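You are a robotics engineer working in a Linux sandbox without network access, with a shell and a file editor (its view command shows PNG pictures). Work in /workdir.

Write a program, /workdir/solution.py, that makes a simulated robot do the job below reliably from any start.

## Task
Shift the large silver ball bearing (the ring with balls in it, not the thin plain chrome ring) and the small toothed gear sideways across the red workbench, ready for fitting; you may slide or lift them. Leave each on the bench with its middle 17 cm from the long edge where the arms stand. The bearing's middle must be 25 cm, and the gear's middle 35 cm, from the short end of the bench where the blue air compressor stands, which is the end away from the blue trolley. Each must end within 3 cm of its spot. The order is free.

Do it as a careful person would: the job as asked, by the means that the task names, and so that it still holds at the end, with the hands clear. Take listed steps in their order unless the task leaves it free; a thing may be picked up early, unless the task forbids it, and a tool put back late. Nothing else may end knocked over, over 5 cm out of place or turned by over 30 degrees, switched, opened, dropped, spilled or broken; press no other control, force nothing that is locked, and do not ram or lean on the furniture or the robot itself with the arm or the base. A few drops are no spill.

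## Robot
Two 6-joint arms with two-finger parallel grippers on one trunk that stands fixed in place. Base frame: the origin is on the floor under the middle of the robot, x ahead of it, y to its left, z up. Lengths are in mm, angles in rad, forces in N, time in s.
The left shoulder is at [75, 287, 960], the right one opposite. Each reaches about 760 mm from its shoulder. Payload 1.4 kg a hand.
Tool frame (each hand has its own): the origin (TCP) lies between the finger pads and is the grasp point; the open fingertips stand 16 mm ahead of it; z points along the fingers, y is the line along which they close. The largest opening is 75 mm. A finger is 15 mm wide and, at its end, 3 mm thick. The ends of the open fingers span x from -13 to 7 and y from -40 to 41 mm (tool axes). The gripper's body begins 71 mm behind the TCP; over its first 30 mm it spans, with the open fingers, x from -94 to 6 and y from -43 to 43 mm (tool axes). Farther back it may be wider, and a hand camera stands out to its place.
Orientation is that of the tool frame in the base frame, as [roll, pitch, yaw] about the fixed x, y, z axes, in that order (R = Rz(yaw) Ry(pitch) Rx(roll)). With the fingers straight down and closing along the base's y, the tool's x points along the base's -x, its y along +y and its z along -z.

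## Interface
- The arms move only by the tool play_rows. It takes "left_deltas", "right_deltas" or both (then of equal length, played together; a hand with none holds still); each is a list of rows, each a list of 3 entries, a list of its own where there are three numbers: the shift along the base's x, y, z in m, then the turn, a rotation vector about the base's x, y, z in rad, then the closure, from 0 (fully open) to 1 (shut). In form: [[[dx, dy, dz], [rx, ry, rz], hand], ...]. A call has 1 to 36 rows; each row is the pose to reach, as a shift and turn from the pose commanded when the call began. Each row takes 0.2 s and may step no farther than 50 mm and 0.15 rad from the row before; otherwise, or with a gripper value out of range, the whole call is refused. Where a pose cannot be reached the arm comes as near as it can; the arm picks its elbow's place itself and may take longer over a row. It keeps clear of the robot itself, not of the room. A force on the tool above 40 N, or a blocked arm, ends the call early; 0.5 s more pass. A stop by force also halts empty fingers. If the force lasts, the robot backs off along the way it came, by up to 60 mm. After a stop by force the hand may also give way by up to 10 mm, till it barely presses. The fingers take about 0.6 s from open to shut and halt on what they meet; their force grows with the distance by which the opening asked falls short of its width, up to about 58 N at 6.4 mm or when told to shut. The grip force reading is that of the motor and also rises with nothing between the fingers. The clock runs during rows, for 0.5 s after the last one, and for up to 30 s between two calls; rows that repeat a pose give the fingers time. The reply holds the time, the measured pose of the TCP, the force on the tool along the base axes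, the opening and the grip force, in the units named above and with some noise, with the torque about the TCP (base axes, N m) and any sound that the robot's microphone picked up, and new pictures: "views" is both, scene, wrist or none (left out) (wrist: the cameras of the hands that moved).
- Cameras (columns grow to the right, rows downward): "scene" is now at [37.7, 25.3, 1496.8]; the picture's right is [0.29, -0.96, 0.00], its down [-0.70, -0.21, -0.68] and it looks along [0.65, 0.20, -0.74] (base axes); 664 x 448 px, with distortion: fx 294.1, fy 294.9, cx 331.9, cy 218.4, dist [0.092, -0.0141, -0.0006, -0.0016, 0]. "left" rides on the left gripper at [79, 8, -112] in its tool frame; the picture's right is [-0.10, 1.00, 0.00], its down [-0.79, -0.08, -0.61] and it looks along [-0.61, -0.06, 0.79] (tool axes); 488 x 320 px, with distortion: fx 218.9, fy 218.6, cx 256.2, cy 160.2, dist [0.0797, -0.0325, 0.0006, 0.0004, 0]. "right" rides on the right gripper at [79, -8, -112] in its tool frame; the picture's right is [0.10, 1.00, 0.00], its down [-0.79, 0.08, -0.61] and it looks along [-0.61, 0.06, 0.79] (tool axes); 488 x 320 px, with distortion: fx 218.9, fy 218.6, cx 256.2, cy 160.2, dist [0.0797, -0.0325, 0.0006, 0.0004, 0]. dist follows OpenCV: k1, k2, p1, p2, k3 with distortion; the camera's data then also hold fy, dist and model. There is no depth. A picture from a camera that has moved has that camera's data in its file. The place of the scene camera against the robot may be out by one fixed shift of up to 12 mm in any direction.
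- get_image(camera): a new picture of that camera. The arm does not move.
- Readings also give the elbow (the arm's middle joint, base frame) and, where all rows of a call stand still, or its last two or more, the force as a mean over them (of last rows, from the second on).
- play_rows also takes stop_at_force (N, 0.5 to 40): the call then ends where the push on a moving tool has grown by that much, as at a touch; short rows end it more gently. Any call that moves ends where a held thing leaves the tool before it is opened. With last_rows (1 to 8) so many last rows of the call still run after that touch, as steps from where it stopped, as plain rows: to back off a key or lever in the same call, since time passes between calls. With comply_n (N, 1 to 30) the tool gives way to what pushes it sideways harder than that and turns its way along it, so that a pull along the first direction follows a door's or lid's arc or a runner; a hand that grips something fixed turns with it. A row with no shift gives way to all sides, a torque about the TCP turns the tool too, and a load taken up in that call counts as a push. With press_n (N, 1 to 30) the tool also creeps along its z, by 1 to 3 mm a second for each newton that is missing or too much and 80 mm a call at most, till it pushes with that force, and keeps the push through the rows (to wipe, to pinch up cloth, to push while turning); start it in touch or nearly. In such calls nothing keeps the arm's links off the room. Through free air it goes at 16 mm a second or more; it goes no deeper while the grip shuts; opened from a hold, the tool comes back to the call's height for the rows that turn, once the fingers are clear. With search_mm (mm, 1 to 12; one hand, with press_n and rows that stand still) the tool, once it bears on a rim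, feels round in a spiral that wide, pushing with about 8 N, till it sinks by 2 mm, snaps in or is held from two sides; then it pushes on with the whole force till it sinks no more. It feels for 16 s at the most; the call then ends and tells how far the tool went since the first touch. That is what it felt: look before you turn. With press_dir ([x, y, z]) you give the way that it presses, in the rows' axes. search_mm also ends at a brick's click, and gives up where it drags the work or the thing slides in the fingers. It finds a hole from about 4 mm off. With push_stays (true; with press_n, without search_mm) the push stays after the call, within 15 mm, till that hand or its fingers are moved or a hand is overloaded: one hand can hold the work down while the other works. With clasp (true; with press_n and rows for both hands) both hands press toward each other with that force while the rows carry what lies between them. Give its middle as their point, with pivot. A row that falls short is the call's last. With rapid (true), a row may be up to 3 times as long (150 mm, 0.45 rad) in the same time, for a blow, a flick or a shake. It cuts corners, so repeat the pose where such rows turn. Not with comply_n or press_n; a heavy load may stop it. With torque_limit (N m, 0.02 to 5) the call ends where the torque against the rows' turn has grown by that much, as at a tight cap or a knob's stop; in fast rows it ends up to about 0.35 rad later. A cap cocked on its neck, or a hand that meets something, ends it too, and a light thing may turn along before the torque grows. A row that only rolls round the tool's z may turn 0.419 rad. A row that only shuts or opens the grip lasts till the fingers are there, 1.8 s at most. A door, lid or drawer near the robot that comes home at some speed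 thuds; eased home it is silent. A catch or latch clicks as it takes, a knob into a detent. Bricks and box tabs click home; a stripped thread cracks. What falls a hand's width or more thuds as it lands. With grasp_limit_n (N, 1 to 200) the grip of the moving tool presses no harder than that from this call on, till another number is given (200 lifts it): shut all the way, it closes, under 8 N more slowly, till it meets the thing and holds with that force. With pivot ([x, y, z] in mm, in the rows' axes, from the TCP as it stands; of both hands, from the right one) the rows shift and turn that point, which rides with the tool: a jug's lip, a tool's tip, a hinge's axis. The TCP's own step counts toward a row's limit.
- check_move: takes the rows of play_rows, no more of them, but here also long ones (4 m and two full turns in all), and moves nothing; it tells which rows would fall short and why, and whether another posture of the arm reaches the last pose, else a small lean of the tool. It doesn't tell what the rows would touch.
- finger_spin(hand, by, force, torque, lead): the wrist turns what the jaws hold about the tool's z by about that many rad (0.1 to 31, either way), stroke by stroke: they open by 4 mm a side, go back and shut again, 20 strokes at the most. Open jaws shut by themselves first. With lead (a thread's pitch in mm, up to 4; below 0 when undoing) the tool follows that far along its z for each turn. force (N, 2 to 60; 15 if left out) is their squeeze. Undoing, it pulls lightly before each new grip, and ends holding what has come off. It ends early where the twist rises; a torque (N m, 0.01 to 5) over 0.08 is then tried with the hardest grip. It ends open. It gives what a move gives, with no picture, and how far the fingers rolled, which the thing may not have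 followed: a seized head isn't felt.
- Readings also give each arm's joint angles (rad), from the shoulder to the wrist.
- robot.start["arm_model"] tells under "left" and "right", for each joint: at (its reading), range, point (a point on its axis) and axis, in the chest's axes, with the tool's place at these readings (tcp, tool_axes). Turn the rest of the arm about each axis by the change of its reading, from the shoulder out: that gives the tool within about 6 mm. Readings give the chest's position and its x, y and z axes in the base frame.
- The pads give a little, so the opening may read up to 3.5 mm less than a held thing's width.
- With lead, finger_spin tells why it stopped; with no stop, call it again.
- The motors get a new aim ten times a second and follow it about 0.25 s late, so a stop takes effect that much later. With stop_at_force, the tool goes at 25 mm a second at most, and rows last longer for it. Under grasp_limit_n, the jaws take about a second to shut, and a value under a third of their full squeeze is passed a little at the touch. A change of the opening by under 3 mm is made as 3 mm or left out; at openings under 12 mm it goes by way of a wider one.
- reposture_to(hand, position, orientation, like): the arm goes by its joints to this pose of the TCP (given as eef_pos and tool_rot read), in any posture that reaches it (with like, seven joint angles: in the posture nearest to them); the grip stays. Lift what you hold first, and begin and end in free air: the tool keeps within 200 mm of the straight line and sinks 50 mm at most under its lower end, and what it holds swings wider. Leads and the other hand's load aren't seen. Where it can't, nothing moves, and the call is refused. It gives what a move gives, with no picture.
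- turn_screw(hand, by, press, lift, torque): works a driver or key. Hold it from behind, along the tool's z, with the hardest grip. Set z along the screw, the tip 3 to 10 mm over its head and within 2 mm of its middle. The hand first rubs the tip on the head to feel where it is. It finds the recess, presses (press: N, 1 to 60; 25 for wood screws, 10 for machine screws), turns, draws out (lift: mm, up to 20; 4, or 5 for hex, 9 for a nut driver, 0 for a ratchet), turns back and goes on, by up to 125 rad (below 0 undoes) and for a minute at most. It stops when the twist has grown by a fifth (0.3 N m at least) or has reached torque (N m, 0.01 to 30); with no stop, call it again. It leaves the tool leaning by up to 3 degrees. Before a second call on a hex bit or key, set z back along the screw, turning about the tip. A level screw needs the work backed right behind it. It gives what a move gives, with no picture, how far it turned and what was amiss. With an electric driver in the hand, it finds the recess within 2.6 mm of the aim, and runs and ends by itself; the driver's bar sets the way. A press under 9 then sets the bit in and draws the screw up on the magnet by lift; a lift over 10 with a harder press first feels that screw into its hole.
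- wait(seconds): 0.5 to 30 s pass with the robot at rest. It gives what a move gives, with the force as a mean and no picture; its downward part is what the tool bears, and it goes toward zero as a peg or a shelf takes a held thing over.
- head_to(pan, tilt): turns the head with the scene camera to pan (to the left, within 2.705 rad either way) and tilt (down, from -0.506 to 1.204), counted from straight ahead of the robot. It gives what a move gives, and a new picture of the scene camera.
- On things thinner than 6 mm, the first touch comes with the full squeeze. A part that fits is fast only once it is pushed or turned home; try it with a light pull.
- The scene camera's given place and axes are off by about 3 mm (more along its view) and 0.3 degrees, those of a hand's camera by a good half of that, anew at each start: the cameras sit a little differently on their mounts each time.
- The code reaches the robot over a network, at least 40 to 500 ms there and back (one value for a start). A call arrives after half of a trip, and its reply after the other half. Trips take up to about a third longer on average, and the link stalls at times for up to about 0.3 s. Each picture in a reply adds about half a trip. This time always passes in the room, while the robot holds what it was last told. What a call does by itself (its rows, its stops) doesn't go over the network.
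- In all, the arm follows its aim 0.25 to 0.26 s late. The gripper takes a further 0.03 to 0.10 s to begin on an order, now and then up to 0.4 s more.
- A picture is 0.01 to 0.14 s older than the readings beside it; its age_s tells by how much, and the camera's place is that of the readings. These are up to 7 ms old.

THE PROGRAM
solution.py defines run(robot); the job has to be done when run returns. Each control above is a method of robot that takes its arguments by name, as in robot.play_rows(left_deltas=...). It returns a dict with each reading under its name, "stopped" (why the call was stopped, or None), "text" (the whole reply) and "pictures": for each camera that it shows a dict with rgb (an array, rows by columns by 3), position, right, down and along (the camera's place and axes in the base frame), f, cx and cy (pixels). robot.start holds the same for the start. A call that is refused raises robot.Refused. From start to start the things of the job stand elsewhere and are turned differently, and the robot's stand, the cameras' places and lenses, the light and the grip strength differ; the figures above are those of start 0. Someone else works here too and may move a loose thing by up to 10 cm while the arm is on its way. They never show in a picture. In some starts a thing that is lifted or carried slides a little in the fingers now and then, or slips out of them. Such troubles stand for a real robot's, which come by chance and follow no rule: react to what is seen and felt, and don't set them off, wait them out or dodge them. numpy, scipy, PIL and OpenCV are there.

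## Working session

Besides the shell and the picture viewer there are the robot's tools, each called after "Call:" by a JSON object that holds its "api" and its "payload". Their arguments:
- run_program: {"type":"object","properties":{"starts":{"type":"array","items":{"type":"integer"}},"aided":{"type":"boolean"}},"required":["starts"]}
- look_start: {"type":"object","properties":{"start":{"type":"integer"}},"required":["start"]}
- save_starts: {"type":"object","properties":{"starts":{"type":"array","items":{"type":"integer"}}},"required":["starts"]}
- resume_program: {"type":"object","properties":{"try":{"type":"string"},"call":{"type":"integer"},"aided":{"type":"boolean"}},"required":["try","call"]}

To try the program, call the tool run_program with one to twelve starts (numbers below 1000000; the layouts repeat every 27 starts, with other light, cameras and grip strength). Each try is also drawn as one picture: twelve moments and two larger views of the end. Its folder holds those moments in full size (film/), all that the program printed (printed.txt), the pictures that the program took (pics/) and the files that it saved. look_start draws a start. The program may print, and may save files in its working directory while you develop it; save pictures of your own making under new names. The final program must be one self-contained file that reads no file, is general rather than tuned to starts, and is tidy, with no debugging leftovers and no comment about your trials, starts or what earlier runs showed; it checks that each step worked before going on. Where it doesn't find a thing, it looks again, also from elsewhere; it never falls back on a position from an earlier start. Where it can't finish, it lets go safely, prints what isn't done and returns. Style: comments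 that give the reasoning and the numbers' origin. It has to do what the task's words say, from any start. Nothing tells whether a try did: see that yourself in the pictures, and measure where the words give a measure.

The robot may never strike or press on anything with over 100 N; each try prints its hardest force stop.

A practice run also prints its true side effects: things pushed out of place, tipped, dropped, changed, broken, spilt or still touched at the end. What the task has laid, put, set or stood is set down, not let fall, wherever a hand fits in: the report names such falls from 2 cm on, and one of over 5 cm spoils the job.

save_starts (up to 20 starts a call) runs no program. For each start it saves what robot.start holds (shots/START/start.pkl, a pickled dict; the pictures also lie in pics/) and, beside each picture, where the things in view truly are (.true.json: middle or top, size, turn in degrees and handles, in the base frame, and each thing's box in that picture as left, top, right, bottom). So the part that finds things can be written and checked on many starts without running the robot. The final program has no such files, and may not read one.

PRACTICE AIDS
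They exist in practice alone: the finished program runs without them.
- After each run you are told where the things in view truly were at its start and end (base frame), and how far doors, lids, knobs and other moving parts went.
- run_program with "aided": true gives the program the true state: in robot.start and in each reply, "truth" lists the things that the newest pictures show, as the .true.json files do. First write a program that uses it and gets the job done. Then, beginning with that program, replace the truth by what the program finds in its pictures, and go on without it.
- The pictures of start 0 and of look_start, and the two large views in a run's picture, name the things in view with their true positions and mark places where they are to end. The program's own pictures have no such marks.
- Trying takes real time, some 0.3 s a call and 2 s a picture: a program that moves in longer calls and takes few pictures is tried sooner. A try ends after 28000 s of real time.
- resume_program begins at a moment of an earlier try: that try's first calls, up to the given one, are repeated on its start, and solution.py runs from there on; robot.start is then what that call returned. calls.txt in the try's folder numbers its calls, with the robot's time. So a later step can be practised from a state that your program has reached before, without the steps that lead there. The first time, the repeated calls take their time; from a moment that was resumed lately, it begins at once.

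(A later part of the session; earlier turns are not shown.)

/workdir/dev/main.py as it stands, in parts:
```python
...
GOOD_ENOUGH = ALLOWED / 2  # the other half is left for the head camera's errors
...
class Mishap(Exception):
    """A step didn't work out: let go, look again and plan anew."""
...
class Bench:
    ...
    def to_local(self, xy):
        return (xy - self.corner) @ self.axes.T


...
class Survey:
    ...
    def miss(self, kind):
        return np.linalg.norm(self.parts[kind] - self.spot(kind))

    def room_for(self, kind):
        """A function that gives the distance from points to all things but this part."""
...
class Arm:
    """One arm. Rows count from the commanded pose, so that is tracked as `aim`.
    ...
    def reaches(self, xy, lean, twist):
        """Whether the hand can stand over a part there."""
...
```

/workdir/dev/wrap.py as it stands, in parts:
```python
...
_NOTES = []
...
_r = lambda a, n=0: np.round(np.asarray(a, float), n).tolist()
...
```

Call:
{"api": "run_program", "payload": {"starts": [27005,54009,81010,108013,135014,162017,189019,216020,243021,270022,297025,324024]}}

```text
start 27005: the program ran to its end; ended at 149 s after 76 calls; force stops 0; side effects: none; picture: runs/009_start27005/film.png
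truly, at the start (base frame, mm): large ball bearing middle [453.0, -216.0, 857.0], turned 113.0 degrees; red workbench top [655.0, -275.0, 850.0], turned 90.0 degrees; small gearbox gear middle [479.0, -348.0, 857.0], turned -108.0 degrees; air valve middle [562.0, -551.0, 976.0], turned to 0.0 degrees (shut 0.0, open 90.0); degreaser spray trigger middle [620.0, 74.0, 1075.0], turned to -0.0 degrees (shut 0.0, open 20.0); degreaser spray middle [620.0, 110.0, 985.0], turned 90.0 degrees; chrome collar middle [610.0, -30.0, 860.0], turned 90.0 degrees; measuring jug middle [630.0, 260.0, 922.0], turned -70.0 degrees
truly, at the end (base frame, mm): large ball bearing middle [461.0, 248.0, 857.0], turned 168.0 degrees; red workbench top [655.0, -275.0, 850.0], turned 90.0 degrees; small gearbox gear middle [460.0, 147.0, 857.0], turned -47.0 degrees; air valve middle [562.0, -551.0, 976.0], turned to 0.0 degrees (shut 0.0, open 90.0); lid middle [620.0, 420.0, 1065.0], turned 90.0 degrees; motor oil bottle middle [620.0, 420.0, 961.0], turned 90.0 degrees
truly, parts that move: air valve turns from 0 (shut) to 90 (open) degrees: 0 at the start, 0 to 0 on the way, 0 at the end; degreaser spray trigger turns from 0 (shut) to 20 (open) degrees: -0 at the start, -0 to -0 on the way, -0 at the end
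Done: the bearing lies 1 mm from its spot.
Done: the gear lies 1 mm from its spot.

start 54009: the program ran to its end; ended at 145 s after 77 calls; force stops 0; side effects: none; picture: runs/009_start54009/film.png
truly, at the start (base frame, mm): large ball bearing middle [507.0, -145.0, 857.0], turned -115.0 degrees; red workbench top [655.0, -275.0, 850.0], turned 90.0 degrees; small gearbox gear middle [485.0, -275.0, 857.0], turned -90.0 degrees; air valve middle [562.0, -551.0, 976.0], turned to 0.0 degrees (shut 0.0, open 90.0); degreaser spray middle [620.0, 110.0, 985.0], turned 90.0 degrees; degreaser spray trigger middle [620.0, 74.0, 1075.0], turned to -0.0 degrees (shut 0.0, open 20.0); measuring jug middle [630.0, 260.0, 922.0], turned -70.0 degrees; chrome collar middle [610.0, -30.0, 860.0], turned 90.0 degrees; lid middle [620.0, 420.0, 1065.0], turned 90.0 degrees; motor oil bottle middle [620.0, 420.0, 961.0], turned 90.0 degrees
truly, at the end (base frame, mm): large ball bearing middle [455.0, 243.0, 857.0], turned -66.0 degrees; red workbench top [655.0, -275.0, 850.0], turned 90.0 degrees; small gearbox gear middle [456.0, 143.0, 857.0], turned -40.0 degrees; air valve middle [562.0, -551.0, 976.0], turned to 0.0 degrees (shut 0.0, open 90.0); motor oil bottle middle [620.0, 420.0, 961.0], turned 90.0 degrees; lid middle [620.0, 420.0, 1065.0], turned 90.0 degrees
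truly, parts that move: air valve turns from 0 (shut) to 90 (open) degrees: 0 at the start, 0 to 0 on the way, 0 at the end; degreaser spray trigger turns from 0 (shut) to 20 (open) degrees: -0 at the start, -0 to -0 on the way, -0 at the end
Done: the bearing lies 7 mm from its spot.
Done: the gear lies 6 mm from its spot.

start 81010: the program ran to its end; ended at 149 s after 75 calls; force stops 0; side effects: none; picture: runs/009_start81010/film.png
truly, at the start (base frame, mm): large ball bearing middle [447.0, -126.0, 857.0], turned -26.0 degrees; red workbench top [655.0, -275.0, 850.0], turned 90.0 degrees; small gearbox gear middle [447.0, -262.0, 857.0], turned 16.0 degrees; air valve middle [562.0, -551.0, 976.0], turned to 0.0 degrees (shut 0.0, open 90.0); degreaser spray trigger middle [620.0, 74.0, 1075.0], turned to -0.0 degrees (shut 0.0, open 20.0); degreaser spray middle [620.0, 110.0, 985.0], turned 90.0 degrees; chrome collar middle [610.0, -30.0, 860.0], turned 90.0 degrees; measuring jug middle [630.0, 260.0, 922.0], turned -70.0 degrees
truly, at the end (base frame, mm): large ball bearing middle [457.0, 246.0, 857.0], turned 17.0 degrees; red workbench top [655.0, -275.0, 850.0], turned 90.0 degrees; small gearbox gear middle [460.0, 147.0, 857.0], turned 63.0 degrees; air valve middle [562.0, -551.0, 976.0], turned to 0.0 degrees (shut 0.0, open 90.0); motor oil bottle middle [620.0, 420.0, 961.0], turned 90.0 degrees; lid middle [620.0, 420.0, 1065.0], turned 90.0 degrees
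truly, parts that move: air valve turns from 0 (shut) to 90 (open) degrees: 0 at the start, 0 to 0 on the way, 0 at the end; degreaser spray trigger turns from 0 (shut) to 20 (open) degrees: -0 at the start, -0 to -0 on the way, -0 at the end
Done: the bearing lies 4 mm from its spot.
Done: the gear lies 1 mm from its spot.

start 108013: the program ran to its end; ended at 163 s after 74 calls; force stops 0; side effects: none; picture: runs/009_start108013/film.png
truly, at the start (base frame, mm): large ball bearing middle [350.0, -176.0, 857.0], turned 6.0 degrees; red workbench top [655.0, -325.0, 850.0], turned 90.0 degrees; small gearbox gear middle [448.0, -204.0, 857.0], turned -150.0 degrees; chrome collar middle [610.0, -80.0, 860.0], turned 90.0 degrees; degreaser spray middle [620.0, 60.0, 985.0], turned 90.0 degrees; degreaser spray trigger middle [620.0, 24.0, 1075.0], turned to -0.0 degrees (shut 0.0, open 20.0); measuring jug middle [630.0, 210.0, 922.0], turned -70.0 degrees; white rag middle [690.0, -219.0, 850.0], its own corners [[751.0, -262.0, 851.0], [727.0, -182.0, 850.0], [648.0, -185.0, 850.0], [630.0, -240.0, 850.0]], 100% lying open
truly, at the end (base frame, mm): large ball bearing middle [456.0, 193.0, 857.0], turned 50.0 degrees; red workbench top [655.0, -325.0, 850.0], turned 90.0 degrees; small gearbox gear middle [459.0, 90.0, 857.0], turned -119.0 degrees; air valve middle [562.0, -601.0, 976.0], turned to 0.0 degrees (shut 0.0, open 90.0); lid middle [620.0, 370.0, 1065.0], turned 90.0 degrees; motor oil bottle middle [620.0, 370.0, 961.0], turned 90.0 degrees
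truly, parts that move: degreaser spray trigger turns from 0 (shut) to 20 (open) degrees: -0 at the start, -0 to -0 on the way, -0 at the end; air valve turns from 0 (shut) to 90 (open) degrees: 0 at the start, 0 to 0 on the way, 0 at the end
Done: the bearing lies 7 mm from its spot.
Done: the gear lies 8 mm from its spot.

start 135014: the program ran to its end; ended at 145 s after 76 calls; force stops 0; side effects: none; picture: runs/009_start135014/film.png
truly, at the start (base frame, mm): large ball bearing middle [426.0, -232.0, 857.0], turned -51.0 degrees; red workbench top [705.0, -325.0, 850.0], turned 90.0 degrees; small gearbox gear middle [503.0, -347.0, 857.0], turned -19.0 degrees; air valve middle [612.0, -601.0, 976.0], turned to 0.0 degrees (shut 0.0, open 90.0); degreaser spray trigger middle [670.0, 24.0, 1075.0], turned to -0.0 degrees (shut 0.0, open 20.0); degreaser spray middle [670.0, 60.0, 985.0], turned 90.0 degrees
truly, at the end (base frame, mm): large ball bearing middle [513.0, 199.0, 857.0], turned -1.0 degrees; red workbench top [705.0, -325.0, 850.0], turned 90.0 degrees; small gearbox gear middle [512.0, 101.0, 857.0], turned 37.0 degrees; air valve middle [612.0, -601.0, 976.0], turned to 0.0 degrees (shut 0.0, open 90.0)
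truly, parts that move: air valve turns from 0 (shut) to 90 (open) degrees: 0 at the start, 0 to 0 on the way, 0 at the end; degreaser spray trigger turns from 0 (shut) to 20 (open) degrees: -0 at the start, -0 to -0 on the way, -0 at the end
Done: the bearing lies 3 mm from its spot.
Done: the gear lies 3 mm from its spot.

start 162017: the program ran to its end; ended at 143 s after 74 calls; force stops 0; side effects: none; picture: runs/009_start162017/film.png
truly, at the start (base frame, mm): large ball bearing middle [526.0, -198.0, 857.0], turned -8.0 degrees; red workbench top [705.0, -325.0, 850.0], turned 90.0 degrees; small gearbox gear middle [454.0, -284.0, 857.0], turned 91.0 degrees; air valve middle [612.0, -601.0, 976.0], turned to 0.0 degrees (shut 0.0, open 90.0); degreaser spray middle [670.0, 60.0, 985.0], turned 90.0 degrees; degreaser spray trigger middle [670.0, 24.0, 1075.0], turned to -0.0 degrees (shut 0.0, open 20.0); measuring jug middle [680.0, 210.0, 922.0], turned -70.0 degrees
truly, at the end (base frame, mm): large ball bearing middle [507.0, 191.0, 857.0], turned 41.0 degrees; red workbench top [705.0, -325.0, 850.0], turned 90.0 degrees; small gearbox gear middle [505.0, 90.0, 857.0], turned 137.0 degrees; air valve middle [612.0, -601.0, 976.0], turned to 0.0 degrees (shut 0.0, open 90.0)
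truly, parts that move: air valve turns from 0 (shut) to 90 (open) degrees: 0 at the start, 0 to 0 on the way, 0 at the end; degreaser spray trigger turns from 0 (shut) to 20 (open) degrees: -0 at the start, -0 to -0 on the way, -0 at the end
Done: the bearing lies 8 mm from its spot.
Done: the gear lies 9 mm from its spot.

start 189019: the program ran to its end; ended at 143 s after 76 calls; force stops 0; side effects: none; picture: runs/009_start189019/film.png
truly, at the start (base frame, mm): large ball bearing middle [364.0, -190.0, 857.0], turned 100.0 degrees; red workbench top [705.0, -325.0, 850.0], turned 90.0 degrees; small gearbox gear middle [468.0, -290.0, 857.0], turned 18.0 degrees; chrome collar middle [660.0, -80.0, 860.0], turned 90.0 degrees; degreaser spray trigger middle [670.0, 24.0, 1075.0], turned to -0.0 degrees (shut 0.0, open 20.0); degreaser spray middle [670.0, 60.0, 985.0], turned 90.0 degrees; measuring jug middle [680.0, 210.0, 922.0], turned -70.0 degrees
truly, at the end (base frame, mm): large ball bearing middle [507.0, 193.0, 857.0], turned 141.0 degrees; red workbench top [705.0, -325.0, 850.0], turned 90.0 degrees; small gearbox gear middle [512.0, 91.0, 857.0], turned 66.0 degrees; air valve middle [612.0, -601.0, 976.0], turned to 0.0 degrees (shut 0.0, open 90.0)
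truly, parts that move: degreaser spray trigger turns from 0 (shut) to 20 (open) degrees: -0 at the start, -0 to -0 on the way, -0 at the end; air valve turns from 0 (shut) to 90 (open) degrees: 0 at the start, 0 to 0 on the way, 0 at the end
Done: the bearing lies 6 mm from its spot.
Done: the gear lies 7 mm from its spot.

start 216020: the program ran to its end; ended at 147 s after 77 calls; force stops 0; side effects: none; picture: runs/009_start216020/film.png
truly, at the start (base frame, mm): large ball bearing middle [330.0, -222.0, 857.0], turned 122.0 degrees; red workbench top [655.0, -275.0, 850.0], turned 90.0 degrees; small gearbox gear middle [528.0, -207.0, 857.0], turned 63.0 degrees; air valve middle [562.0, -551.0, 976.0], turned to 0.0 degrees (shut 0.0, open 90.0); degreaser spray trigger middle [620.0, 73.0, 1075.0], turned to -0.0 degrees (shut 0.0, open 20.0); degreaser spray middle [620.0, 110.0, 985.0], turned 90.0 degrees; chrome collar middle [610.0, -30.0, 860.0], turned 90.0 degrees; measuring jug middle [630.0, 260.0, 922.0], turned -70.0 degrees
truly, at the end (base frame, mm): large ball bearing middle [457.0, 243.0, 857.0], turned 179.0 degrees; red workbench top [655.0, -275.0, 850.0], turned 90.0 degrees; small gearbox gear middle [461.0, 146.0, 857.0], turned 107.0 degrees; air valve middle [562.0, -551.0, 976.0], turned to 0.0 degrees (shut 0.0, open 90.0); lid middle [620.0, 420.0, 1065.0], turned 90.0 degrees; motor oil bottle middle [620.0, 420.0, 961.0], turned 90.0 degrees
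truly, parts that move: air valve turns from 0 (shut) to 90 (open) degrees: 0 at the start, 0 to 0 on the way, 0 at the end; degreaser spray trigger turns from 0 (shut) to 20 (open) degrees: -0 at the start, -0 to -0 on the way, -0 at the end
Done: the bearing lies 6 mm from its spot.
Done: the gear lies 2 mm from its spot.

start 243021: the program ran to its end; ended at 114 s after 62 calls; force stops 0; side effects: none; picture: runs/009_start243021/film.png
truly, at the start (base frame, mm): large ball bearing middle [321.0, -148.0, 857.0], turned -37.0 degrees; red workbench top [655.0, -275.0, 850.0], turned 90.0 degrees; small gearbox gear middle [366.0, -256.0, 857.0], turned 43.0 degrees; degreaser spray middle [620.0, 110.0, 985.0], turned 90.0 degrees; degreaser spray trigger middle [620.0, 74.0, 1075.0], turned to -0.0 degrees (shut 0.0, open 20.0); measuring jug middle [630.0, 260.0, 922.0], turned -70.0 degrees; chrome collar middle [610.0, -30.0, 860.0], turned 90.0 degrees; lid middle [620.0, 420.0, 1065.0], turned 90.0 degrees; motor oil bottle middle [620.0, 420.0, 961.0], turned 90.0 degrees
truly, at the end (base frame, mm): large ball bearing middle [452.0, 241.0, 857.0], turned 16.0 degrees; red workbench top [655.0, -275.0, 850.0], turned 90.0 degrees; small gearbox gear middle [455.0, 144.0, 857.0], turned 93.0 degrees; air valve middle [562.0, -551.0, 976.0], turned to 0.0 degrees (shut 0.0, open 90.0); motor oil bottle middle [620.0, 420.0, 961.0], turned 90.0 degrees; lid middle [620.0, 420.0, 1065.0], turned 90.0 degrees
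truly, parts that move: degreaser spray trigger turns from 0 (shut) to 20 (open) degrees: -0 at the start, -0 to -0 on the way, -0 at the end; air valve turns from 0 (shut) to 90 (open) degrees: 0 at the start, 0 to 0 on the way, 0 at the end
Done: the bearing lies 12 mm from its spot.
Done: the gear lies 7 mm from its spot.

start 270022: the program ran to its end; ended at 142 s after 79 calls; force stops 0; side effects: none; picture: runs/009_start270022/film.png
truly, at the start (base frame, mm): large ball bearing middle [435.0, -193.0, 857.0], turned 123.0 degrees; red workbench top [655.0, -275.0, 850.0], turned 90.0 degrees; small gearbox gear middle [492.0, -263.0, 857.0], turned 92.0 degrees; air valve middle [562.0, -551.0, 976.0], turned to 0.0 degrees (shut 0.0, open 90.0); degreaser spray trigger middle [620.0, 73.0, 1075.0], turned to -0.0 degrees (shut 0.0, open 20.0); degreaser spray middle [620.0, 110.0, 985.0], turned 90.0 degrees; chrome collar middle [610.0, -30.0, 860.0], turned 90.0 degrees; measuring jug middle [630.0, 260.0, 922.0], turned -70.0 degrees
truly, at the end (base frame, mm): large ball bearing middle [457.0, 243.0, 857.0], turned 174.0 degrees; red workbench top [655.0, -275.0, 850.0], turned 90.0 degrees; small gearbox gear middle [459.0, 143.0, 857.0], turned 141.0 degrees; air valve middle [562.0, -551.0, 976.0], turned to 0.0 degrees (shut 0.0, open 90.0); lid middle [620.0, 420.0, 1065.0], turned 90.0 degrees; motor oil bottle middle [620.0, 420.0, 961.0], turned 90.0 degrees
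truly, parts that move: air valve turns from 0 (shut) to 90 (open) degrees: 0 at the start, 0 to 0 on the way, 0 at the end; degreaser spray trigger turns from 0 (shut) to 20 (open) degrees: -0 at the start, -0 to -0 on the way, -0 at the end
Done: the bearing lies 7 mm from its spot.
Done: the gear lies 4 mm from its spot.

start 297025: the program ran to its end; ended at 141 s after 75 calls; force stops 0; side effects: none; picture: runs/009_start297025/film.png
truly, at the start (base frame, mm): large ball bearing middle [389.0, -200.0, 857.0], turned 108.0 degrees; small gearbox gear middle [491.0, -280.0, 857.0], turned -92.0 degrees; chrome collar middle [610.0, -30.0, 860.0], turned 90.0 degrees; degreaser spray trigger middle [620.0, 74.0, 1075.0], turned to -0.0 degrees (shut 0.0, open 20.0); degreaser spray middle [620.0, 110.0, 985.0], turned 90.0 degrees; white rag middle [690.0, -169.0, 850.0], its own corners [[751.0, -212.0, 851.0], [727.0, -132.0, 850.0], [648.0, -135.0, 850.0], [630.0, -190.0, 850.0]], 100% lying open; measuring jug middle [630.0, 260.0, 922.0], turned -70.0 degrees
truly, at the end (base frame, mm): large ball bearing middle [462.0, 265.0, 857.0], turned 164.0 degrees; red workbench top [655.0, -275.0, 850.0], turned 90.0 degrees; small gearbox gear middle [458.0, 155.0, 857.0], turned -40.0 degrees; air valve middle [562.0, -551.0, 976.0], turned to 0.0 degrees (shut 0.0, open 90.0); lid middle [620.0, 420.0, 1065.0], turned 90.0 degrees; motor oil bottle middle [620.0, 420.0, 961.0], turned 90.0 degrees
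truly, parts that move: degreaser spray trigger turns from 0 (shut) to 20 (open) degrees: -0 at the start, -0 to -0 on the way, -0 at the end; air valve turns from 0 (shut) to 90 (open) degrees: 0 at the start, 0 to 0 on the way, 0 at the end
Done: the bearing lies 14 mm from its spot.
Done: the gear lies 4 mm from its spot.

start 324024: the program ran to its end; ended at 148 s after 76 calls; force stops 0; side effects: none; picture: runs/009_start324024/film.png
truly, at the start (base frame, mm): large ball bearing middle [481.0, -189.0, 857.0], turned -5.0 degrees; red workbench top [705.0, -325.0, 850.0], turned 90.0 degrees; small gearbox gear middle [568.0, -171.0, 857.0], turned 166.0 degrees; degreaser spray middle [670.0, 60.0, 985.0], turned 90.0 degrees; degreaser spray trigger middle [670.0, 24.0, 1075.0], turned to -0.0 degrees (shut 0.0, open 20.0)
truly, at the end (base frame, mm): large ball bearing middle [508.0, 193.0, 857.0], turned 42.0 degrees; red workbench top [705.0, -325.0, 850.0], turned 90.0 degrees; small gearbox gear middle [509.0, 95.0, 857.0], turned -159.0 degrees; air valve middle [612.0, -601.0, 976.0], turned to 0.0 degrees (shut 0.0, open 90.0)
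truly, parts that move: degreaser spray trigger turns from 0 (shut) to 20 (open) degrees: -0 at the start, -0 to -0 on the way, -0 at the end; air valve turns from 0 (shut) to 90 (open) degrees: 0 at the start, 0 to 0 on the way, 0 at the end
Done: the bearing lies 7 mm from its spot.
Done: the gear lies 3 mm from its spot.
```

```bash
cd /workdir && python dev/summ.py 009; grep -v '^   #' runs/009_start297025/notes.txt | cut -c1-150 | head -30; grep '^   #' runs/009_start297025/notes.txt | sed -n '15,30p' | cut -c1-140
```

```text
009_start108013 minmatch 0.83 none 0 Fz 10 Fxy 8 ['B right/20/0', 'B left/20/0', 'G right/20/0', 'G left/20/0']
009_start135014 minmatch 0.88 none 0 Fz 7 Fxy 10 ['B right/20/0', 'B left/20/0', 'G right/20/0', 'G left/20/0']
009_start162017 minmatch 0.87 none 0 Fz 8 Fxy 16 ['B right/20/0', 'B left/20/0', 'G right/20/0', 'G left/20/0']
009_start189019 minmatch 0.88 none 0 Fz 9 Fxy 10 ['B right/20/0', 'B left/20/0', 'G right/20/0', 'G left/25/0']
009_start216020 minmatch 0.90 none 0 Fz 10 Fxy 9 ['B right/20/0', 'B left/20/0', 'G right/20/0', 'G left/20/0']
009_start243021 minmatch 0.88 none 0 Fz 8 Fxy 9 ['B left/20/0', 'G right/20/0', 'G left/20/0']
009_start270022 minmatch 0.89 none 0 Fz 7 Fxy 8 ['B right/20/0', 'B left/20/0', 'G right/20/0', 'G left/20/0']
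009_start27005 minmatch 0.88 none 0 Fz 7 Fxy 13 ['B right/20/0', 'B left/20/0', 'G right/20/0', 'G left/20/0']
009_start297025 minmatch 0.84 none 0 Fz 8 Fxy 13 ['B right/20/0', 'B left/20/0', 'G right/20/0', 'G left/20/0']
009_start324024 minmatch 0.85 none 0 Fz 7 Fxy 15 ['B right/20/0', 'B left/25/0', 'G right/20/0', 'G left/20/0']
009_start54009 minmatch 0.86 none 0 Fz 6 Fxy 12 ['B right/20/0', 'B left/20/0', 'G right/20/0', 'G left/20/0']
009_start81010 minmatch 0.88 none 0 Fz 7 Fxy 8 ['B right/20/0', 'B left/20/0', 'G right/20/0', 'G left/20/0']
SURVEY corner [289.0, 511.0] bearing [392.0, -193.0] miss 459 gear [497.0, -273.0] miss 436
PLAN bearing right lean 20 twist 0 [[392.0, -193.0], [402.0, -136.0], [411.0, -79.0]]
  sight 0.91 top [389.5, -197.3, 862.6] skew [1.3, 0.6, -0.5] rel [25.3, 2.9, -86.4] tip 89.6
  sight 0.93 top [389.8, -199.4, 862.5] skew [1.4, 0.8, -0.5] rel [-0.2, -4.2, -25.0] tip 28.2
  sight 0.94 top [390.5, -199.2, 861.8] skew [1.4, 1.2, -0.5] rel [-0.5, -0.6, 1.6] tip 1.6
SURVEY corner [289.0, 511.0] bearing [412.0, -81.0] miss 346 gear [497.0, -273.0] miss 436
PLAN bearing left lean 20 twist 0 [[412.0, -81.0], [436.0, 91.0], [460.0, 262.0]]
  sight 0.95 top [421.1, -71.9, 861.2] skew [-0.2, -6.3, 0.1] rel [32.1, -14.0, -87.8] tip 90.6
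  sight 0.95 top [420.2, -72.7, 860.0] skew [-0.7, -6.1, 0.3] rel [1.5, -0.5, -28.8] tip 31.6
  sight 0.84 top [420.1, -74.0, 859.0] skew [-0.2, -5.1, 0.1] rel [-0.1, 1.1, 3.3] tip -0.4
SURVEY corner [289.0, 511.0] bearing [464.0, 275.0] miss 14 gear [497.0, -273.0] miss 436
PLAN gear right lean 20 twist 0 [[497.0, -273.0], [472.0, -198.0], [451.0, 42.0]]
  sight 0.97 top [495.7, -279.2, 864.2] skew [1.4, -0.3, -0.5] rel [32.9, -1.2, -81.9] tip 85.0
  sight 0.96 top [494.0, -282.0, 864.4] skew [1.5, -0.2, -0.6] rel [-1.4, -2.6, -26.1] tip 29.2
  sight 0.94 top [494.5, -281.8, 863.9] skew [1.4, 0.3, -0.5] rel [-1.2, 0.5, 2.5] tip 0.6
SURVEY corner [289.0, 511.0] bearing [464.0, 275.0] miss 14 gear [451.0, 36.0] miss 126
PLAN gear left lean 20 twist 0 [[451.0, 36.0], [456.0, 99.0], [460.0, 162.0]]
  sight 0.94 top [455.9, 38.7, 861.5] skew [-0.1, -7.4, 0.1] rel [35.6, -16.0, -86.8] tip 89.6
  sight 0.93 top [455.7, 38.9, 859.9] skew [-0.5, -7.0, 0.2] rel [2.1, 0.5, -27.2] tip 30.1
  sight 0.92 top [456.3, 37.5, 858.5] skew [-0.1, -5.9, 0.0] rel [0.4, 0.7, 4.9] tip -2.1
SURVEY corner [289.0, 511.0] bearing [464.0, 275.0] miss 14 gear [462.0, 166.0] miss 4
cpu 5.2
   #20 t44.5 l n23 d[181.0, -569.0, -58.0] p[386.8, -55.6, 955.3] F[4.9, -5.2, 3.5] w74.9 g0.0  
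   #22 t46.3 l n5 d[29.0, -13.0, -63.0] p[416.5, -69.9, 895.0] F[-0.9, 0.3, 1.8] w74.9 g0.2  
   #24 t47.3 l n1 d[-1.0, -1.0, 0.0] p[415.7, -70.1, 891.6] F[1.6, -1.6, -0.1] w74.9 g0.1  
   #25 t49.5 l n8 d[0.0, 0.0, -35.0] p[418.3, -72.9, 862.1] F[-0.3, -0.1, 2.4] w74.9 g0.0  
   #26 t50.8 l n3 d[0.0, 0.0, -4.0] p[418.2, -72.9, 862.0] F[0.1, -0.2, 4.3] w74.9 g0.0  
   #28 t53.8 l n6 d[0.0, 0.0, 0.0] p[419.8, -73.0, 861.8] F[1.4, -2.7, 4.3] w45.6 g29.2  
   #29 t55.6 l n6 d[0.0, 0.0, 32.0] p[415.3, -67.8, 875.0] F[-2.6, 3.1, -2.1] w45.6 g28.4  
   #30 t57.4 l n6 d[12.0, 84.0, 0.0] p[426.1, 14.4, 872.7] F[3.8, -3.3, -0.8] w45.6 g28.9  
   #31 t59.2 l n6 d[12.0, 85.0, 2.0] p[438.5, 100.2, 877.4] F[4.0, -3.2, -1.0] w45.6 g28.5  
   #32 t61.1 l n6 d[12.0, 85.0, -1.0] p[449.2, 184.5, 876.2] F[4.2, -1.5, -1.6] w45.6 g29.0  
   #33 t62.9 l n6 d[12.0, 85.0, -0.0] p[460.4, 268.0, 875.2] F[-0.3, -0.6, -2.2] w45.6 g29.4  
   #34 t65.1 l n8 d[0.0, 0.0, -31.0] p[464.9, 267.6, 858.1] F[0.4, -0.7, 2.8] w45.6 g29.2  
   #35 t66.3 l n3 d[0.0, 0.0, -4.0] p[465.3, 267.7, 857.9] F[0.8, -1.6, 6.0] w45.6 g28.5  
   #36 t68.3 l n6 d[0.0, 0.0, 0.0] p[464.8, 259.2, 859.3] F[-0.5, -2.3, 5.4] w74.5 g0.1  
   #37 t70.3 l n7 d[-32.0, 3.0, 89.0] p[430.8, 270.2, 930.3] F[-3.0, -0.4, -3.2] w74.9 g0.1  
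   #38 t73.8 l n14 d[-223.0, 241.0, 73.0] p[208.3, 512.7, 1009.4] F[-0.4, -1.1, -2.6] w74.9 g0.2  
```

```bash
cd /workdir/dev && cat > fault.py <<'EOF'


# ---- dev fault injection
_run2 = run
_F = {'d': None, 'n': 0, 'kind': None}
def run(robot):
    rng = np.random.default_rng(int(abs(sum(robot.start['left_wrist_force']))*1000 + robot.start['pictures']['scene']['rgb'].sum()))
    lr, sg, pl = look_round, Arm.sight, Arm.play
    budget = {'move': 3, 'slip': 2}
    def look(robot):
        s = lr(robot); _F['n'] = 0
        todo = [k for k in s.parts if s.miss(k) > GOOD_ENOUGH]
        if todo and budget['move'] and rng.random() < 0.6:
            budget['move'] -= 1
            a = rng.uniform(0, 6.28); d = rng.uniform(20, 100) * np.array([np.cos(a), np.sin(a)])
            k = todo[0]
            if s.bench.to_local(s.parts[k] + d)[0] > 30 and s.room_for(k)(s.parts[k] + d) > 40:
                n = int(rng.integers(0, 3)) if np.linalg.norm(d) < 60 else 0
                s.parts[k] = s.parts[k] + d
                _F.update(d=np.append(d, 0), n=n, kind=k)
                print('FAULT move', k, _r(d), n); _NOTES.append(f'FAULT move {k} {_r(d)} {n}')
        return s
    def sight(arm, k, e):
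        if _F['n'] > 0:
            _F['n'] -= 1
            t = sg(arm, k, e - _F['d'])
            return None if t is None else t + _F['d']
        return sg(arm, k, e)
    def play(arm, poses, **k):
        pl(arm, poses, **k)
        if arm.closure and k.get('step') == 20 and budget['slip'] and rng.random() < 0.2:
            budget['slip'] -= 1
            print('FAULT slip'); _NOTES.append('FAULT slip')
            arm.closure = 0.3; pl(arm, [], rest=4)
            arm.closure = 1.0; pl(arm, [], rest=6)
            if rng.random() < 0.5:
                arm.aim = arm.position, arm.axes
                raise Mishap('fake stop')
    globals()['look_round'] = look; Arm.sight = sight; Arm.play = play
    _run2(robot)
EOF
cat main.py wrap.py fault.py > ../solution.py
cat > v8.py <<'EOF'
import pickle,numpy as np,sys
sys.path.insert(0,'/workdir/dev')
import main as M
st,log=pickle.load(open('/workdir/runs/008_start38/rec.pkl','rb'))
class R: start=st
a=M.Arm(R,'right'); print(a.base)
for S in (492,505,516):
  a.STRETCH=S
  print(S,[(int(np.degrees(l)+.5),max(r for r in range(300,800) if a.reaches(a.base+[r,0],l,0))) for l in np.radians([20,25,30,35,40,45])])
EOF
python v8.py
```

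```text
[  60.2 -300.1]
492 [(20, 525), (25, 548), (30, 571), (35, 594), (40, 617), (45, 638)]
505 [(20, 539), (25, 562), (30, 585), (35, 608), (40, 630), (45, 652)]
516 [(20, 550), (25, 573), (30, 596), (35, 619), (40, 642), (45, 663)]
```

Call:
{"api": "run_program", "payload": {"starts": [1000,1001,1002,1003,1004,1022]}}

```text
start 1000: the program ran to its end; ended at 210 s after 110 calls; force stops 0; side effects: none; picture: runs/010_start1000/film.png
truly, at the start (base frame, mm): large ball bearing middle [473.0, -352.0, 857.0], turned -29.0 degrees; red workbench top [655.0, -325.0, 850.0], turned 90.0 degrees; small gearbox gear middle [540.0, -180.0, 857.0], turned -95.0 degrees; degreaser spray trigger middle [620.0, 24.0, 1075.0], turned to -0.0 degrees (shut 0.0, open 20.0); degreaser spray middle [620.0, 60.0, 985.0], turned 90.0 degrees; chrome collar middle [610.0, -80.0, 860.0], turned 90.0 degrees; measuring jug middle [630.0, 210.0, 922.0], turned -70.0 degrees; white rag middle [690.0, -219.0, 850.0], its own corners [[751.0, -262.0, 851.0], [727.0, -182.0, 850.0], [648.0, -185.0, 850.0], [630.0, -240.0, 850.0]], 100% lying open
truly, at the end (base frame, mm): large ball bearing middle [450.0, 189.0, 857.0], turned 40.0 degrees; red workbench top [655.0, -325.0, 850.0], turned 90.0 degrees; small gearbox gear middle [455.0, 92.0, 857.0], turned -61.0 degrees; air valve middle [562.0, -601.0, 976.0], turned to 0.0 degrees (shut 0.0, open 90.0); motor oil bottle middle [620.0, 370.0, 961.0], turned 90.0 degrees; lid middle [620.0, 370.0, 1065.0], turned 90.0 degrees
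truly, parts that move: degreaser spray trigger turns from 0 (shut) to 20 (open) degrees: -0 at the start, -0 to -0 on the way, -0 at the end; air valve turns from 0 (shut) to 90 (open) degrees: 0 at the start, 0 to 0 on the way, 0 at the end
FAULT move bearing [19.0, -23.0] 1
FAULT slip
Looking again: the bearing isn't in the fingers
FAULT move bearing [61.0, 13.0] 0
Looking again: the bearing isn't where the head saw it
FAULT slip
Looking again: the bearing isn't in the fingers
FAULT move bearing [38.0, -3.0] 2
Looking again: the bearing isn't where the head saw it
Done: the bearing lies 14 mm from its spot.
Done: the gear lies 6 mm from its spot.

start 1001: the program ran to its end; ended at 260 s after 138 calls; force stops 0; side effects: none; picture: runs/010_start1001/film.png
truly, at the start (base frame, mm): large ball bearing middle [422.0, -260.0, 857.0], turned 2.0 degrees; red workbench top [655.0, -275.0, 850.0], turned 90.0 degrees; small gearbox gear middle [463.0, -349.0, 857.0], turned 54.0 degrees; air valve middle [562.0, -551.0, 976.0], turned to 0.0 degrees (shut 0.0, open 90.0); degreaser spray trigger middle [620.0, 74.0, 1075.0], turned to -0.0 degrees (shut 0.0, open 20.0); degreaser spray middle [620.0, 110.0, 985.0], turned 90.0 degrees; chrome collar middle [610.0, -30.0, 860.0], turned 90.0 degrees; measuring jug middle [630.0, 260.0, 922.0], turned -70.0 degrees
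truly, at the end (base frame, mm): large ball bearing middle [454.0, 246.0, 857.0], turned 66.0 degrees; red workbench top [655.0, -275.0, 850.0], turned 90.0 degrees; small gearbox gear middle [450.0, 143.0, 857.0], turned 114.0 degrees; air valve middle [562.0, -551.0, 976.0], turned to 0.0 degrees (shut 0.0, open 90.0); lid middle [620.0, 420.0, 1065.0], turned 90.0 degrees; motor oil bottle middle [620.0, 420.0, 961.0], turned 90.0 degrees
truly, parts that move: air valve turns from 0 (shut) to 90 (open) degrees: 0 at the start, 0 to 0 on the way, 0 at the end; degreaser spray trigger turns from 0 (shut) to 20 (open) degrees: -0 at the start, -0 to -0 on the way, -0 at the end
FAULT slip
Looking again: fake stop
FAULT move bearing [-25.0, -53.0] 1
Looking again: the bearing isn't where the head saw it
FAULT move bearing [-31.0, 6.0] 1
FAULT move gear [-20.0, 51.0] 0
Looking again: the gear isn't where the head saw it
Looking again: the gear isn't where the head saw it
the left arm stopped: it fell short
FAULT slip
Done: the bearing lies 7 mm from its spot.
Done: the gear lies 11 mm from its spot.

start 1002: the program ran to its end; ended at 240 s after 124 calls; force stops 0; side effects: none; picture: runs/010_start1002/film.png
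truly, at the start (base frame, mm): large ball bearing middle [508.0, -389.0, 857.0], turned -92.0 degrees; red workbench top [755.0, -375.0, 850.0], turned 90.0 degrees; small gearbox gear middle [576.0, -341.0, 857.0], turned 162.0 degrees
truly, at the end (base frame, mm): large ball bearing middle [558.0, 141.0, 857.0], turned -29.0 degrees; red workbench top [755.0, -375.0, 850.0], turned 90.0 degrees; small gearbox gear middle [560.0, 35.0, 857.0], turned -152.0 degrees
truly, parts that move: air valve turns from 0 (shut) to 90 (open) degrees: 0 at the start, 0 to 0 on the way, 0 at the end; degreaser spray trigger turns from 0 (shut) to 20 (open) degrees: -0 at the start, -0 to -0 on the way, -0 at the end
FAULT move bearing [-42.0, 31.0] 2
Looking again: the bearing isn't where the head saw it
FAULT slip
Looking again: fake stop
FAULT move bearing [45.0, 85.0] 0
Looking again: the bearing isn't where the head saw it
FAULT slip
Looking again: the bearing isn't in the fingers
Done: the bearing lies 7 mm from its spot.
Done: the gear lies 8 mm from its spot.

start 1003: the program ran to its end; ended at 212 s after 102 calls; force stops 0; side effects: none; picture: runs/010_start1003/film.png
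truly, at the start (base frame, mm): large ball bearing middle [446.0, -252.0, 857.0], turned -84.0 degrees; red workbench top [655.0, -275.0, 850.0], turned 90.0 degrees; small gearbox gear middle [532.0, -223.0, 857.0], turned -107.0 degrees; air valve middle [562.0, -551.0, 976.0], turned to 0.0 degrees (shut 0.0, open 90.0); degreaser spray trigger middle [620.0, 74.0, 1075.0], turned to -0.0 degrees (shut 0.0, open 20.0); degreaser spray middle [620.0, 110.0, 985.0], turned 90.0 degrees; chrome collar middle [610.0, -30.0, 860.0], turned 90.0 degrees; measuring jug middle [630.0, 260.0, 922.0], turned -70.0 degrees
truly, at the end (base frame, mm): large ball bearing middle [452.0, 242.0, 857.0], turned -22.0 degrees; red workbench top [655.0, -275.0, 850.0], turned 90.0 degrees; small gearbox gear middle [456.0, 142.0, 857.0], turned -56.0 degrees; air valve middle [562.0, -551.0, 976.0], turned to 0.0 degrees (shut 0.0, open 90.0); lid middle [620.0, 420.0, 1065.0], turned 90.0 degrees; motor oil bottle middle [620.0, 420.0, 961.0], turned 90.0 degrees
truly, parts that move: air valve turns from 0 (shut) to 90 (open) degrees: 0 at the start, 0 to 0 on the way, 0 at the end; degreaser spray trigger turns from 0 (shut) to 20 (open) degrees: -0 at the start, -0 to -0 on the way, -0 at the end
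FAULT move bearing [-49.0, 40.0] 0
Looking again: the bearing isn't where the head saw it
FAULT slip
Looking again: the bearing isn't in the fingers
FAULT slip
Looking again: the bearing isn't in the fingers
FAULT move bearing [55.0, -66.0] 0
Looking again: the bearing isn't where the head saw it
FAULT move bearing [-37.0, 77.0] 0
Looking again: the bearing isn't where the head saw it
Done: the bearing lies 10 mm from its spot.
Done: the gear lies 8 mm from its spot.

start 1004: the program ran to its end; ended at 242 s after 117 calls; force stops 0; side effects: none; picture: runs/010_start1004/film.png
truly, at the start (base frame, mm): large ball bearing middle [453.0, -216.0, 857.0], turned 113.0 degrees; red workbench top [655.0, -275.0, 850.0], turned 90.0 degrees; small gearbox gear middle [479.0, -348.0, 857.0], turned -108.0 degrees; air valve middle [562.0, -551.0, 976.0], turned to 0.0 degrees (shut 0.0, open 90.0); degreaser spray trigger middle [620.0, 74.0, 1075.0], turned to -0.0 degrees (shut 0.0, open 20.0); degreaser spray middle [620.0, 110.0, 985.0], turned 90.0 degrees; chrome collar middle [610.0, -30.0, 860.0], turned 90.0 degrees; measuring jug middle [630.0, 260.0, 922.0], turned -70.0 degrees
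truly, at the end (base frame, mm): large ball bearing middle [457.0, 243.0, 857.0], turned 166.0 degrees; red workbench top [655.0, -275.0, 850.0], turned 90.0 degrees; small gearbox gear middle [457.0, 144.0, 857.0], turned -49.0 degrees; air valve middle [562.0, -551.0, 976.0], turned to 0.0 degrees (shut 0.0, open 90.0); lid middle [620.0, 420.0, 1065.0], turned 90.0 degrees; motor oil bottle middle [620.0, 420.0, 961.0], turned 90.0 degrees
truly, parts that move: air valve turns from 0 (shut) to 90 (open) degrees: 0 at the start, 0 to 0 on the way, 0 at the end; degreaser spray trigger turns from 0 (shut) to 20 (open) degrees: -0 at the start, -0 to -0 on the way, -0 at the end
FAULT move bearing [-29.0, 36.0] 0
Looking again: the bearing isn't where the head saw it
FAULT move bearing [22.0, -7.0] 0
FAULT slip
Looking again: the bearing isn't in the fingers
FAULT move bearing [14.0, -66.0] 0
Looking again: the bearing isn't where the head saw it
FAULT slip
Looking again: fake stop
Done: the bearing lies 6 mm from its spot.
Done: the gear lies 4 mm from its spot.

start 1022: the program ran to its end; ended at 264 s after 133 calls; force stops 0; side effects: none; picture: runs/010_start1022/film.png
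truly, at the start (base frame, mm): large ball bearing middle [546.0, -181.0, 857.0], turned -27.0 degrees; red workbench top [705.0, -325.0, 850.0], turned 90.0 degrees; small gearbox gear middle [478.0, -371.0, 857.0], turned 147.0 degrees; air valve middle [612.0, -601.0, 976.0], turned to 0.0 degrees (shut 0.0, open 90.0); degreaser spray middle [670.0, 60.0, 985.0], turned 90.0 degrees; degreaser spray trigger middle [670.0, 24.0, 1075.0], turned to -0.0 degrees (shut 0.0, open 20.0); measuring jug middle [680.0, 210.0, 922.0], turned -70.0 degrees
truly, at the end (base frame, mm): large ball bearing middle [505.0, 196.0, 857.0], turned 19.0 degrees; red workbench top [705.0, -325.0, 850.0], turned 90.0 degrees; small gearbox gear middle [506.0, 90.0, 857.0], turned -155.0 degrees; air valve middle [612.0, -601.0, 976.0], turned to 0.0 degrees (shut 0.0, open 90.0)
truly, parts that move: air valve turns from 0 (shut) to 90 (open) degrees: 0 at the start, 0 to 0 on the way, 0 at the end; degreaser spray trigger turns from 0 (shut) to 20 (open) degrees: -0 at the start, -0 to -0 on the way, -0 at the end
FAULT move bearing [-5.0, -32.0] 0
Looking again: the bearing isn't where the head saw it
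FAULT move bearing [-11.0, 36.0] 2
Looking again: the bearing isn't in the fingers
FAULT move bearing [32.0, -11.0] 1
Looking again: the bearing isn't where the head saw it
FAULT slip
Looking again: the bearing isn't in the fingers
FAULT slip
Looking again: the bearing isn't in the fingers
Done: the bearing lies 6 mm from its spot.
Done: the gear lies 9 mm from its spot.
```

```bash
cd /workdir && python dev/summ.py 010 | grep -v '>' | cut -c1-260; grep -n "FAULT move gear" runs/010_start1001/notes.txt; n=$(grep -n "FAULT move gear" runs/010_start1001/notes.txt | cut -d: -f1); sed -n "$n,\$p" runs/010_start1001/notes.txt | cut -c1-150 | head -60
```

```text
010_start1000 minmatch 0.74 none 1 Fz 8 Fxy 10 ['B right/20/-45', 'B right/20/0', 'B right/20/0', 'B left/20/0', 'B left/20/0', 'G right/20/0', 'G left/20/0']
010_start1001 minmatch 0.73 none 1 Fz 8 Fxy 15 ['B right/20/0', 'B right/20/0', 'B left/20/-45', 'B left/20/0', 'B none', 'G right/20/0', 'B left/20/0', 'G left/20/0', 'G left/20/0', 'G left/20/0']
010_start1002 minmatch 0.76 none 1 Fz 7 Fxy 14 ['B right/20/0', 'B right/20/0', 'B right/20/0', 'B right/20/0', 'B left/25/0', 'B left/20/0', 'G right/20/0', 'G left/30/0']
010_start1003 minmatch 0.88 none 2 Fz 7 Fxy 14 ['B right/20/-15', 'B right/20/0', 'B right/20/0', 'B right/20/0', 'B left/20/0', 'B left/20/0', 'G right/20/0', 'G left/20/0']
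010_start1004 minmatch 0.82 none 0 Fz 7 Fxy 11 ['B right/20/0', 'B left/20/0', 'B left/25/15', 'B left/20/0', 'B left/20/0', 'G right/20/0', 'G left/20/0', 'G left/20/0']
010_start1022 minmatch 0.80 none 1 Fz 6 Fxy 12 ['B right/20/60', 'B right/20/60', 'B right/20/0', 'B left/25/0', 'B left/20/0', 'B left/20/0', 'B left/20/0', 'G right/20/0', 'G left/25/0']
108:FAULT move gear [-20.0, 51.0] 0
FAULT move gear [-20.0, 51.0] 0
PLAN gear left lean 20 twist 0 [[431.0, 5.0], [448.0, 161.0], [458.0, 161.0]]
   #98 t191.6 l n21 d[195.0, -489.0, -58.0] p[406.7, 22.9, 955.5] F[-3.2, 3.8, -1.9] w74.9 g0.0  
  sight NONE
   #100 t196.5 l n21 d[-195.0, 489.0, 58.0] p[208.0, 514.5, 1011.4] F[3.9, 3.8, 3.3] w74.9 g0.1  
SURVEY corner [287.0, 511.0] bearing [453.0, 257.0] miss 7 gear [451.0, -46.0] miss 208
PLAN gear left lean 20 twist 0 [[451.0, -46.0], [455.0, 57.0], [458.0, 161.0]]
   #102 t203.3 l n23 d[216.0, -539.0, -58.0] p[429.3, -25.9, 955.9] F[-3.6, 4.0, -2.2] w74.9 g0.0  
  sight 0.92 top [444.3, -72.6, 880.2] skew [2.0, 1.5, -0.7] rel [13.4, -45.1, -69.1] tip 72.3
   #104 t205.0 l n5 d[17.0, -45.0, -44.0] p[443.5, -69.2, 911.1] F[-6.3, 6.9, -2.4] w74.9 g0.0  
  sight 0.92 top [444.0, -75.0, 877.5] skew [0.6, 1.4, -0.2] rel [-1.3, -4.4, -27.0] tip 30.2
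   #106 t207.2 l n7 d[-27.0, 19.0, 89.0] p[438.4, -71.1, 992.3] F[-0.3, 0.8, -3.2] w74.9 g0.0  
   #107 t212.5 l n24 d[-229.0, 584.0, 18.0] p[183.5, 530.2, 1006.8] F[0.2, -1.0, 0.8] w74.9 g0.0  
SURVEY corner [287.0, 511.0] bearing [453.0, 257.0] miss 7 gear [451.0, -46.0] miss 208
PLAN gear left lean 20 twist 0 [[451.0, -46.0], [455.0, 58.0], [458.0, 161.0]]
   #109 t219.8 l n25 d[242.0, -555.0, -55.0] p[430.9, -23.9, 955.2] F[-5.9, 6.5, -2.8] w74.9 g0.0  
  sight 0.92 top [444.6, -72.7, 878.7] skew [1.9, 1.9, -0.7] rel [12.1, -47.2, -69.8] tip 73.1
   #111 t221.5 l n5 d[17.0, -46.0, -46.0] p[446.2, -69.4, 908.8] F[-9.5, 9.7, -2.4] w74.9 g0.1  
  sight 0.92 top [448.2, -78.5, 884.2] skew [1.0, 3.3, -0.4] rel [0.5, -7.8, -17.9] tip 21.3
   #113 t222.4 l n1 d[4.0, -6.0, 0.0] p[452.8, -75.9, 914.7] F[-3.7, 3.7, 0.0] w74.9 g0.0  
   #114 t224.3 l n7 d[0.0, 0.0, -29.0] p[451.6, -76.6, 872.0] F[11.4, -9.7, 2.2] w74.9 g0.0  
   #115 t225.6 l n3 d[0.0, 0.0, -4.0] p[454.5, -79.4, 878.5] F[8.8, -9.4, 3.1] w74.9 g0.0  
   #116 t226.8 l n3 d[0.0, 0.0, -4.0] p[454.5, -79.1, 878.0] F[5.1, -5.5, 4.2] w74.9 g0.0  
   #117 t227.9 l n3 d[0.0, 0.0, -4.0] p[454.7, -78.8, 877.7] F[5.7, -5.9, 5.6] w74.9 g0.0  
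  sight 0.94 top [444.9, -76.3, 874.1] skew [0.2, 3.2, -0.1] rel [-11.5, 3.9, 3.1] tip 0.2
   #119 t229.4 l n4 d[0.0, 0.0, 34.0] p[453.2, -77.5, 910.8] F[-7.9, 9.1, -1.5] w74.9 g0.0  
   #120 t230.4 l n2 d[-3.0, 2.0, 2.0] p[446.1, -72.1, 886.8] F[9.4, -8.4, 0.0] w74.9 g0.1  
  sight 0.92 top [448.2, -76.7, 877.1] skew [0.2, 2.7, -0.1] rel [0.7, -3.4, -3.0] tip 6.5
   #122 t231.3 l n1 d[-5.0, 1.0, 0.0] p[443.9, -71.7, 896.7] F[9.6, -9.1, 1.9] w74.9 g0.1  
   #123 t233.5 l n8 d[0.0, 0.0, -31.0] p[441.9, -70.5, 877.0] F[6.6, -7.3, 5.2] w74.9 g0.1  
   #124 t234.6 l n3 d[0.0, 0.0, -4.0] p[441.7, -70.2, 876.8] F[5.2, -5.4, 5.9] w74.9 g0.1  
  sight 0.92 top [444.0, -75.5, 873.9] skew [0.2, 3.0, -0.0] rel [0.7, -3.9, 3.8] tip -0.4
   #126 t238.0 l n6 d[0.0, 0.0, 0.0] p[443.9, -72.1, 876.5] F[-1.7, 1.3, 2.4] w41.0 g26.7  
   #127 t239.6 l n5 d[0.0, 0.0, 30.0] p[444.2, -71.8, 899.2] F[-10.8, 10.7, -3.0] w41.0 g26.0  
   #128 t240.9 l n4 d[5.0, 51.0, -4.0] p[446.1, -22.0, 888.6] F[4.3, -3.9, 1.4] w41.0 g26.4  
FAULT slip
   #129 t242.5 l n4 d[0.0, 0.0, 0.0] p[444.0, -20.5, 884.9] F[5.1, -4.9, -0.9] w52.2 g0.1  
   #130 t244.8 l n6 d[0.0, 0.0, 0.0] p[443.9, -20.8, 885.4] F[5.9, -5.1, 1.4] w40.7 g26.4  
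   #131 t246.2 l n4 d[2.0, 52.0, 3.0] p[444.6, 30.8, 886.6] F[4.3, -3.2, 0.0] w40.7 g26.2  
   #132 t247.6 l n4 d[2.0, 52.0, 2.0] p[447.9, 81.1, 890.4] F[0.9, -2.1, -0.2] w40.7 g26.0  
   #133 t248.9 l n4 d[2.0, 52.0, 0.0] p[452.7, 135.2, 892.2] F[5.5, -4.0, -0.4] w40.7 g26.4  
   #134 t251.1 l n8 d[0.0, 0.0, -31.0] p[457.8, 132.4, 878.4] F[-1.6, 1.0, 5.0] w38.9 g31.3  
   #135 t253.1 l n6 d[0.0, 0.0, 0.0] p[454.7, 133.8, 873.0] F[1.4, -0.8, 3.2] w74.9 g0.1  
   #136 t255.0 l n7 d[-31.0, 10.0, 89.0] p[420.5, 146.5, 949.0] F[-0.6, 1.6, -2.7] w74.9 g0.1  
   #137 t259.2 l n18 d[-209.0, 369.0, 54.0] p[214.0, 513.8, 1012.7] F[3.6, 1.1, 1.9] w74.9 g0.1  
SURVEY corner [287.0, 511.0] bearing [453.0, 257.0] miss 7 gear [450.0, 154.0] miss 11
cpu 10.5
```

```bash
cd /workdir && n=$(grep -n "FAULT move bearing \[-11" runs/010_start1022/notes.txt | cut -d: -f1); sed -n "$n,\$p" runs/010_start1022/notes.txt | cut -c1-150 | head -22
```

```text
FAULT move bearing [-11.0, 36.0] 2
PLAN bearing right lean 20 twist 60 [[536.0, -148.0], [461.0, 2.0], [461.0, 2.0]]
   #8 t28.9 r n21 d[318.0, 333.0, -58.0] p[526.6, -179.7, 954.7] F[-9.0, -1.9, -3.2] w75.0 g0.1  
  sight 0.94 top [544.6, -179.8, 866.2] skew [-1.0, 0.8, 0.4] rel [17.4, -2.3, -81.9] tip 85.1
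   #10 t30.7 r n5 d[6.0, 34.0, -58.0] p[534.0, -147.1, 900.5] F[-2.5, -1.1, 1.0] w75.0 g0.2  
  sight 0.80 top [541.9, -177.3, 866.1] skew [-1.3, 2.2, 0.4] rel [7.3, -32.4, -27.8] tip 31.1
   #12 t31.8 r n1 d[-3.0, 3.0, 0.0] p[531.8, -144.1, 897.4] F[3.0, -0.1, 1.4] w75.0 g0.1  
   #13 t34.0 r n8 d[0.0, 0.0, -34.0] p[531.8, -143.2, 869.8] F[6.8, 0.9, 4.9] w75.0 g0.0  
  sight NONE
   #15 t38.8 r n6 d[0.0, 0.0, 0.0] p[529.5, -142.9, 868.9] F[-4.4, -1.2, 2.1] w0.0 g23.8  
   #16 t41.8 r n6 d[0.0, 0.0, 0.0] p[532.8, -143.5, 871.3] F[-0.3, -0.5, 0.8] w75.0 g0.0  
   #17 t43.8 r n7 d[-9.0, -31.0, 89.0] p[519.8, -174.7, 941.1] F[-1.0, 0.0, -1.7] w75.0 g0.1  
   #18 t50.4 r n30 d[-312.0, -339.0, 61.0] p[210.1, -513.2, 1009.3] F[1.0, -2.4, 1.7] w75.0 g0.1  
SURVEY corner [339.0, 444.0] bearing [546.0, -185.0] miss 382 gear [481.0, -374.0] miss 469
PLAN bearing right lean 20 twist 0 [[546.0, -185.0], [461.0, 2.0], [461.0, 2.0]]
   #20 t56.7 r n18 d[305.0, 322.0, -58.0] p[511.1, -191.5, 955.0] F[-5.9, -1.8, -1.8] w75.0 g0.0  
  sight 0.93 top [544.9, -178.8, 867.7] skew [1.0, 1.4, -0.4] rel [31.6, 12.5, -80.7] tip 83.9
   #22 t58.5 r n5 d[29.0, 12.0, -57.0] p[539.8, -180.4, 898.6] F[-7.8, -1.9, -0.7] w75.0 g0.1  
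  sight 0.93 top [544.3, -178.2, 866.4] skew [1.3, 1.8, -0.5] rel [2.4, 1.8, -25.6] tip 28.8
   #24 t59.7 r n1 d[-1.0, 1.0, 0.0] p[540.5, -177.7, 897.4] F[-11.6, -2.7, -2.4] w75.0 g0.1  
   #25 t61.9 r n8 d[0.0, 0.0, -35.0] p[543.2, -178.9, 869.8] F[0.4, -0.8, 3.3] w75.0 g0.0  
  sight 0.93 top [544.6, -179.1, 866.5] skew [1.2, 1.8, -0.4] rel [-0.8, -0.7, 3.3] tip -0.1
```

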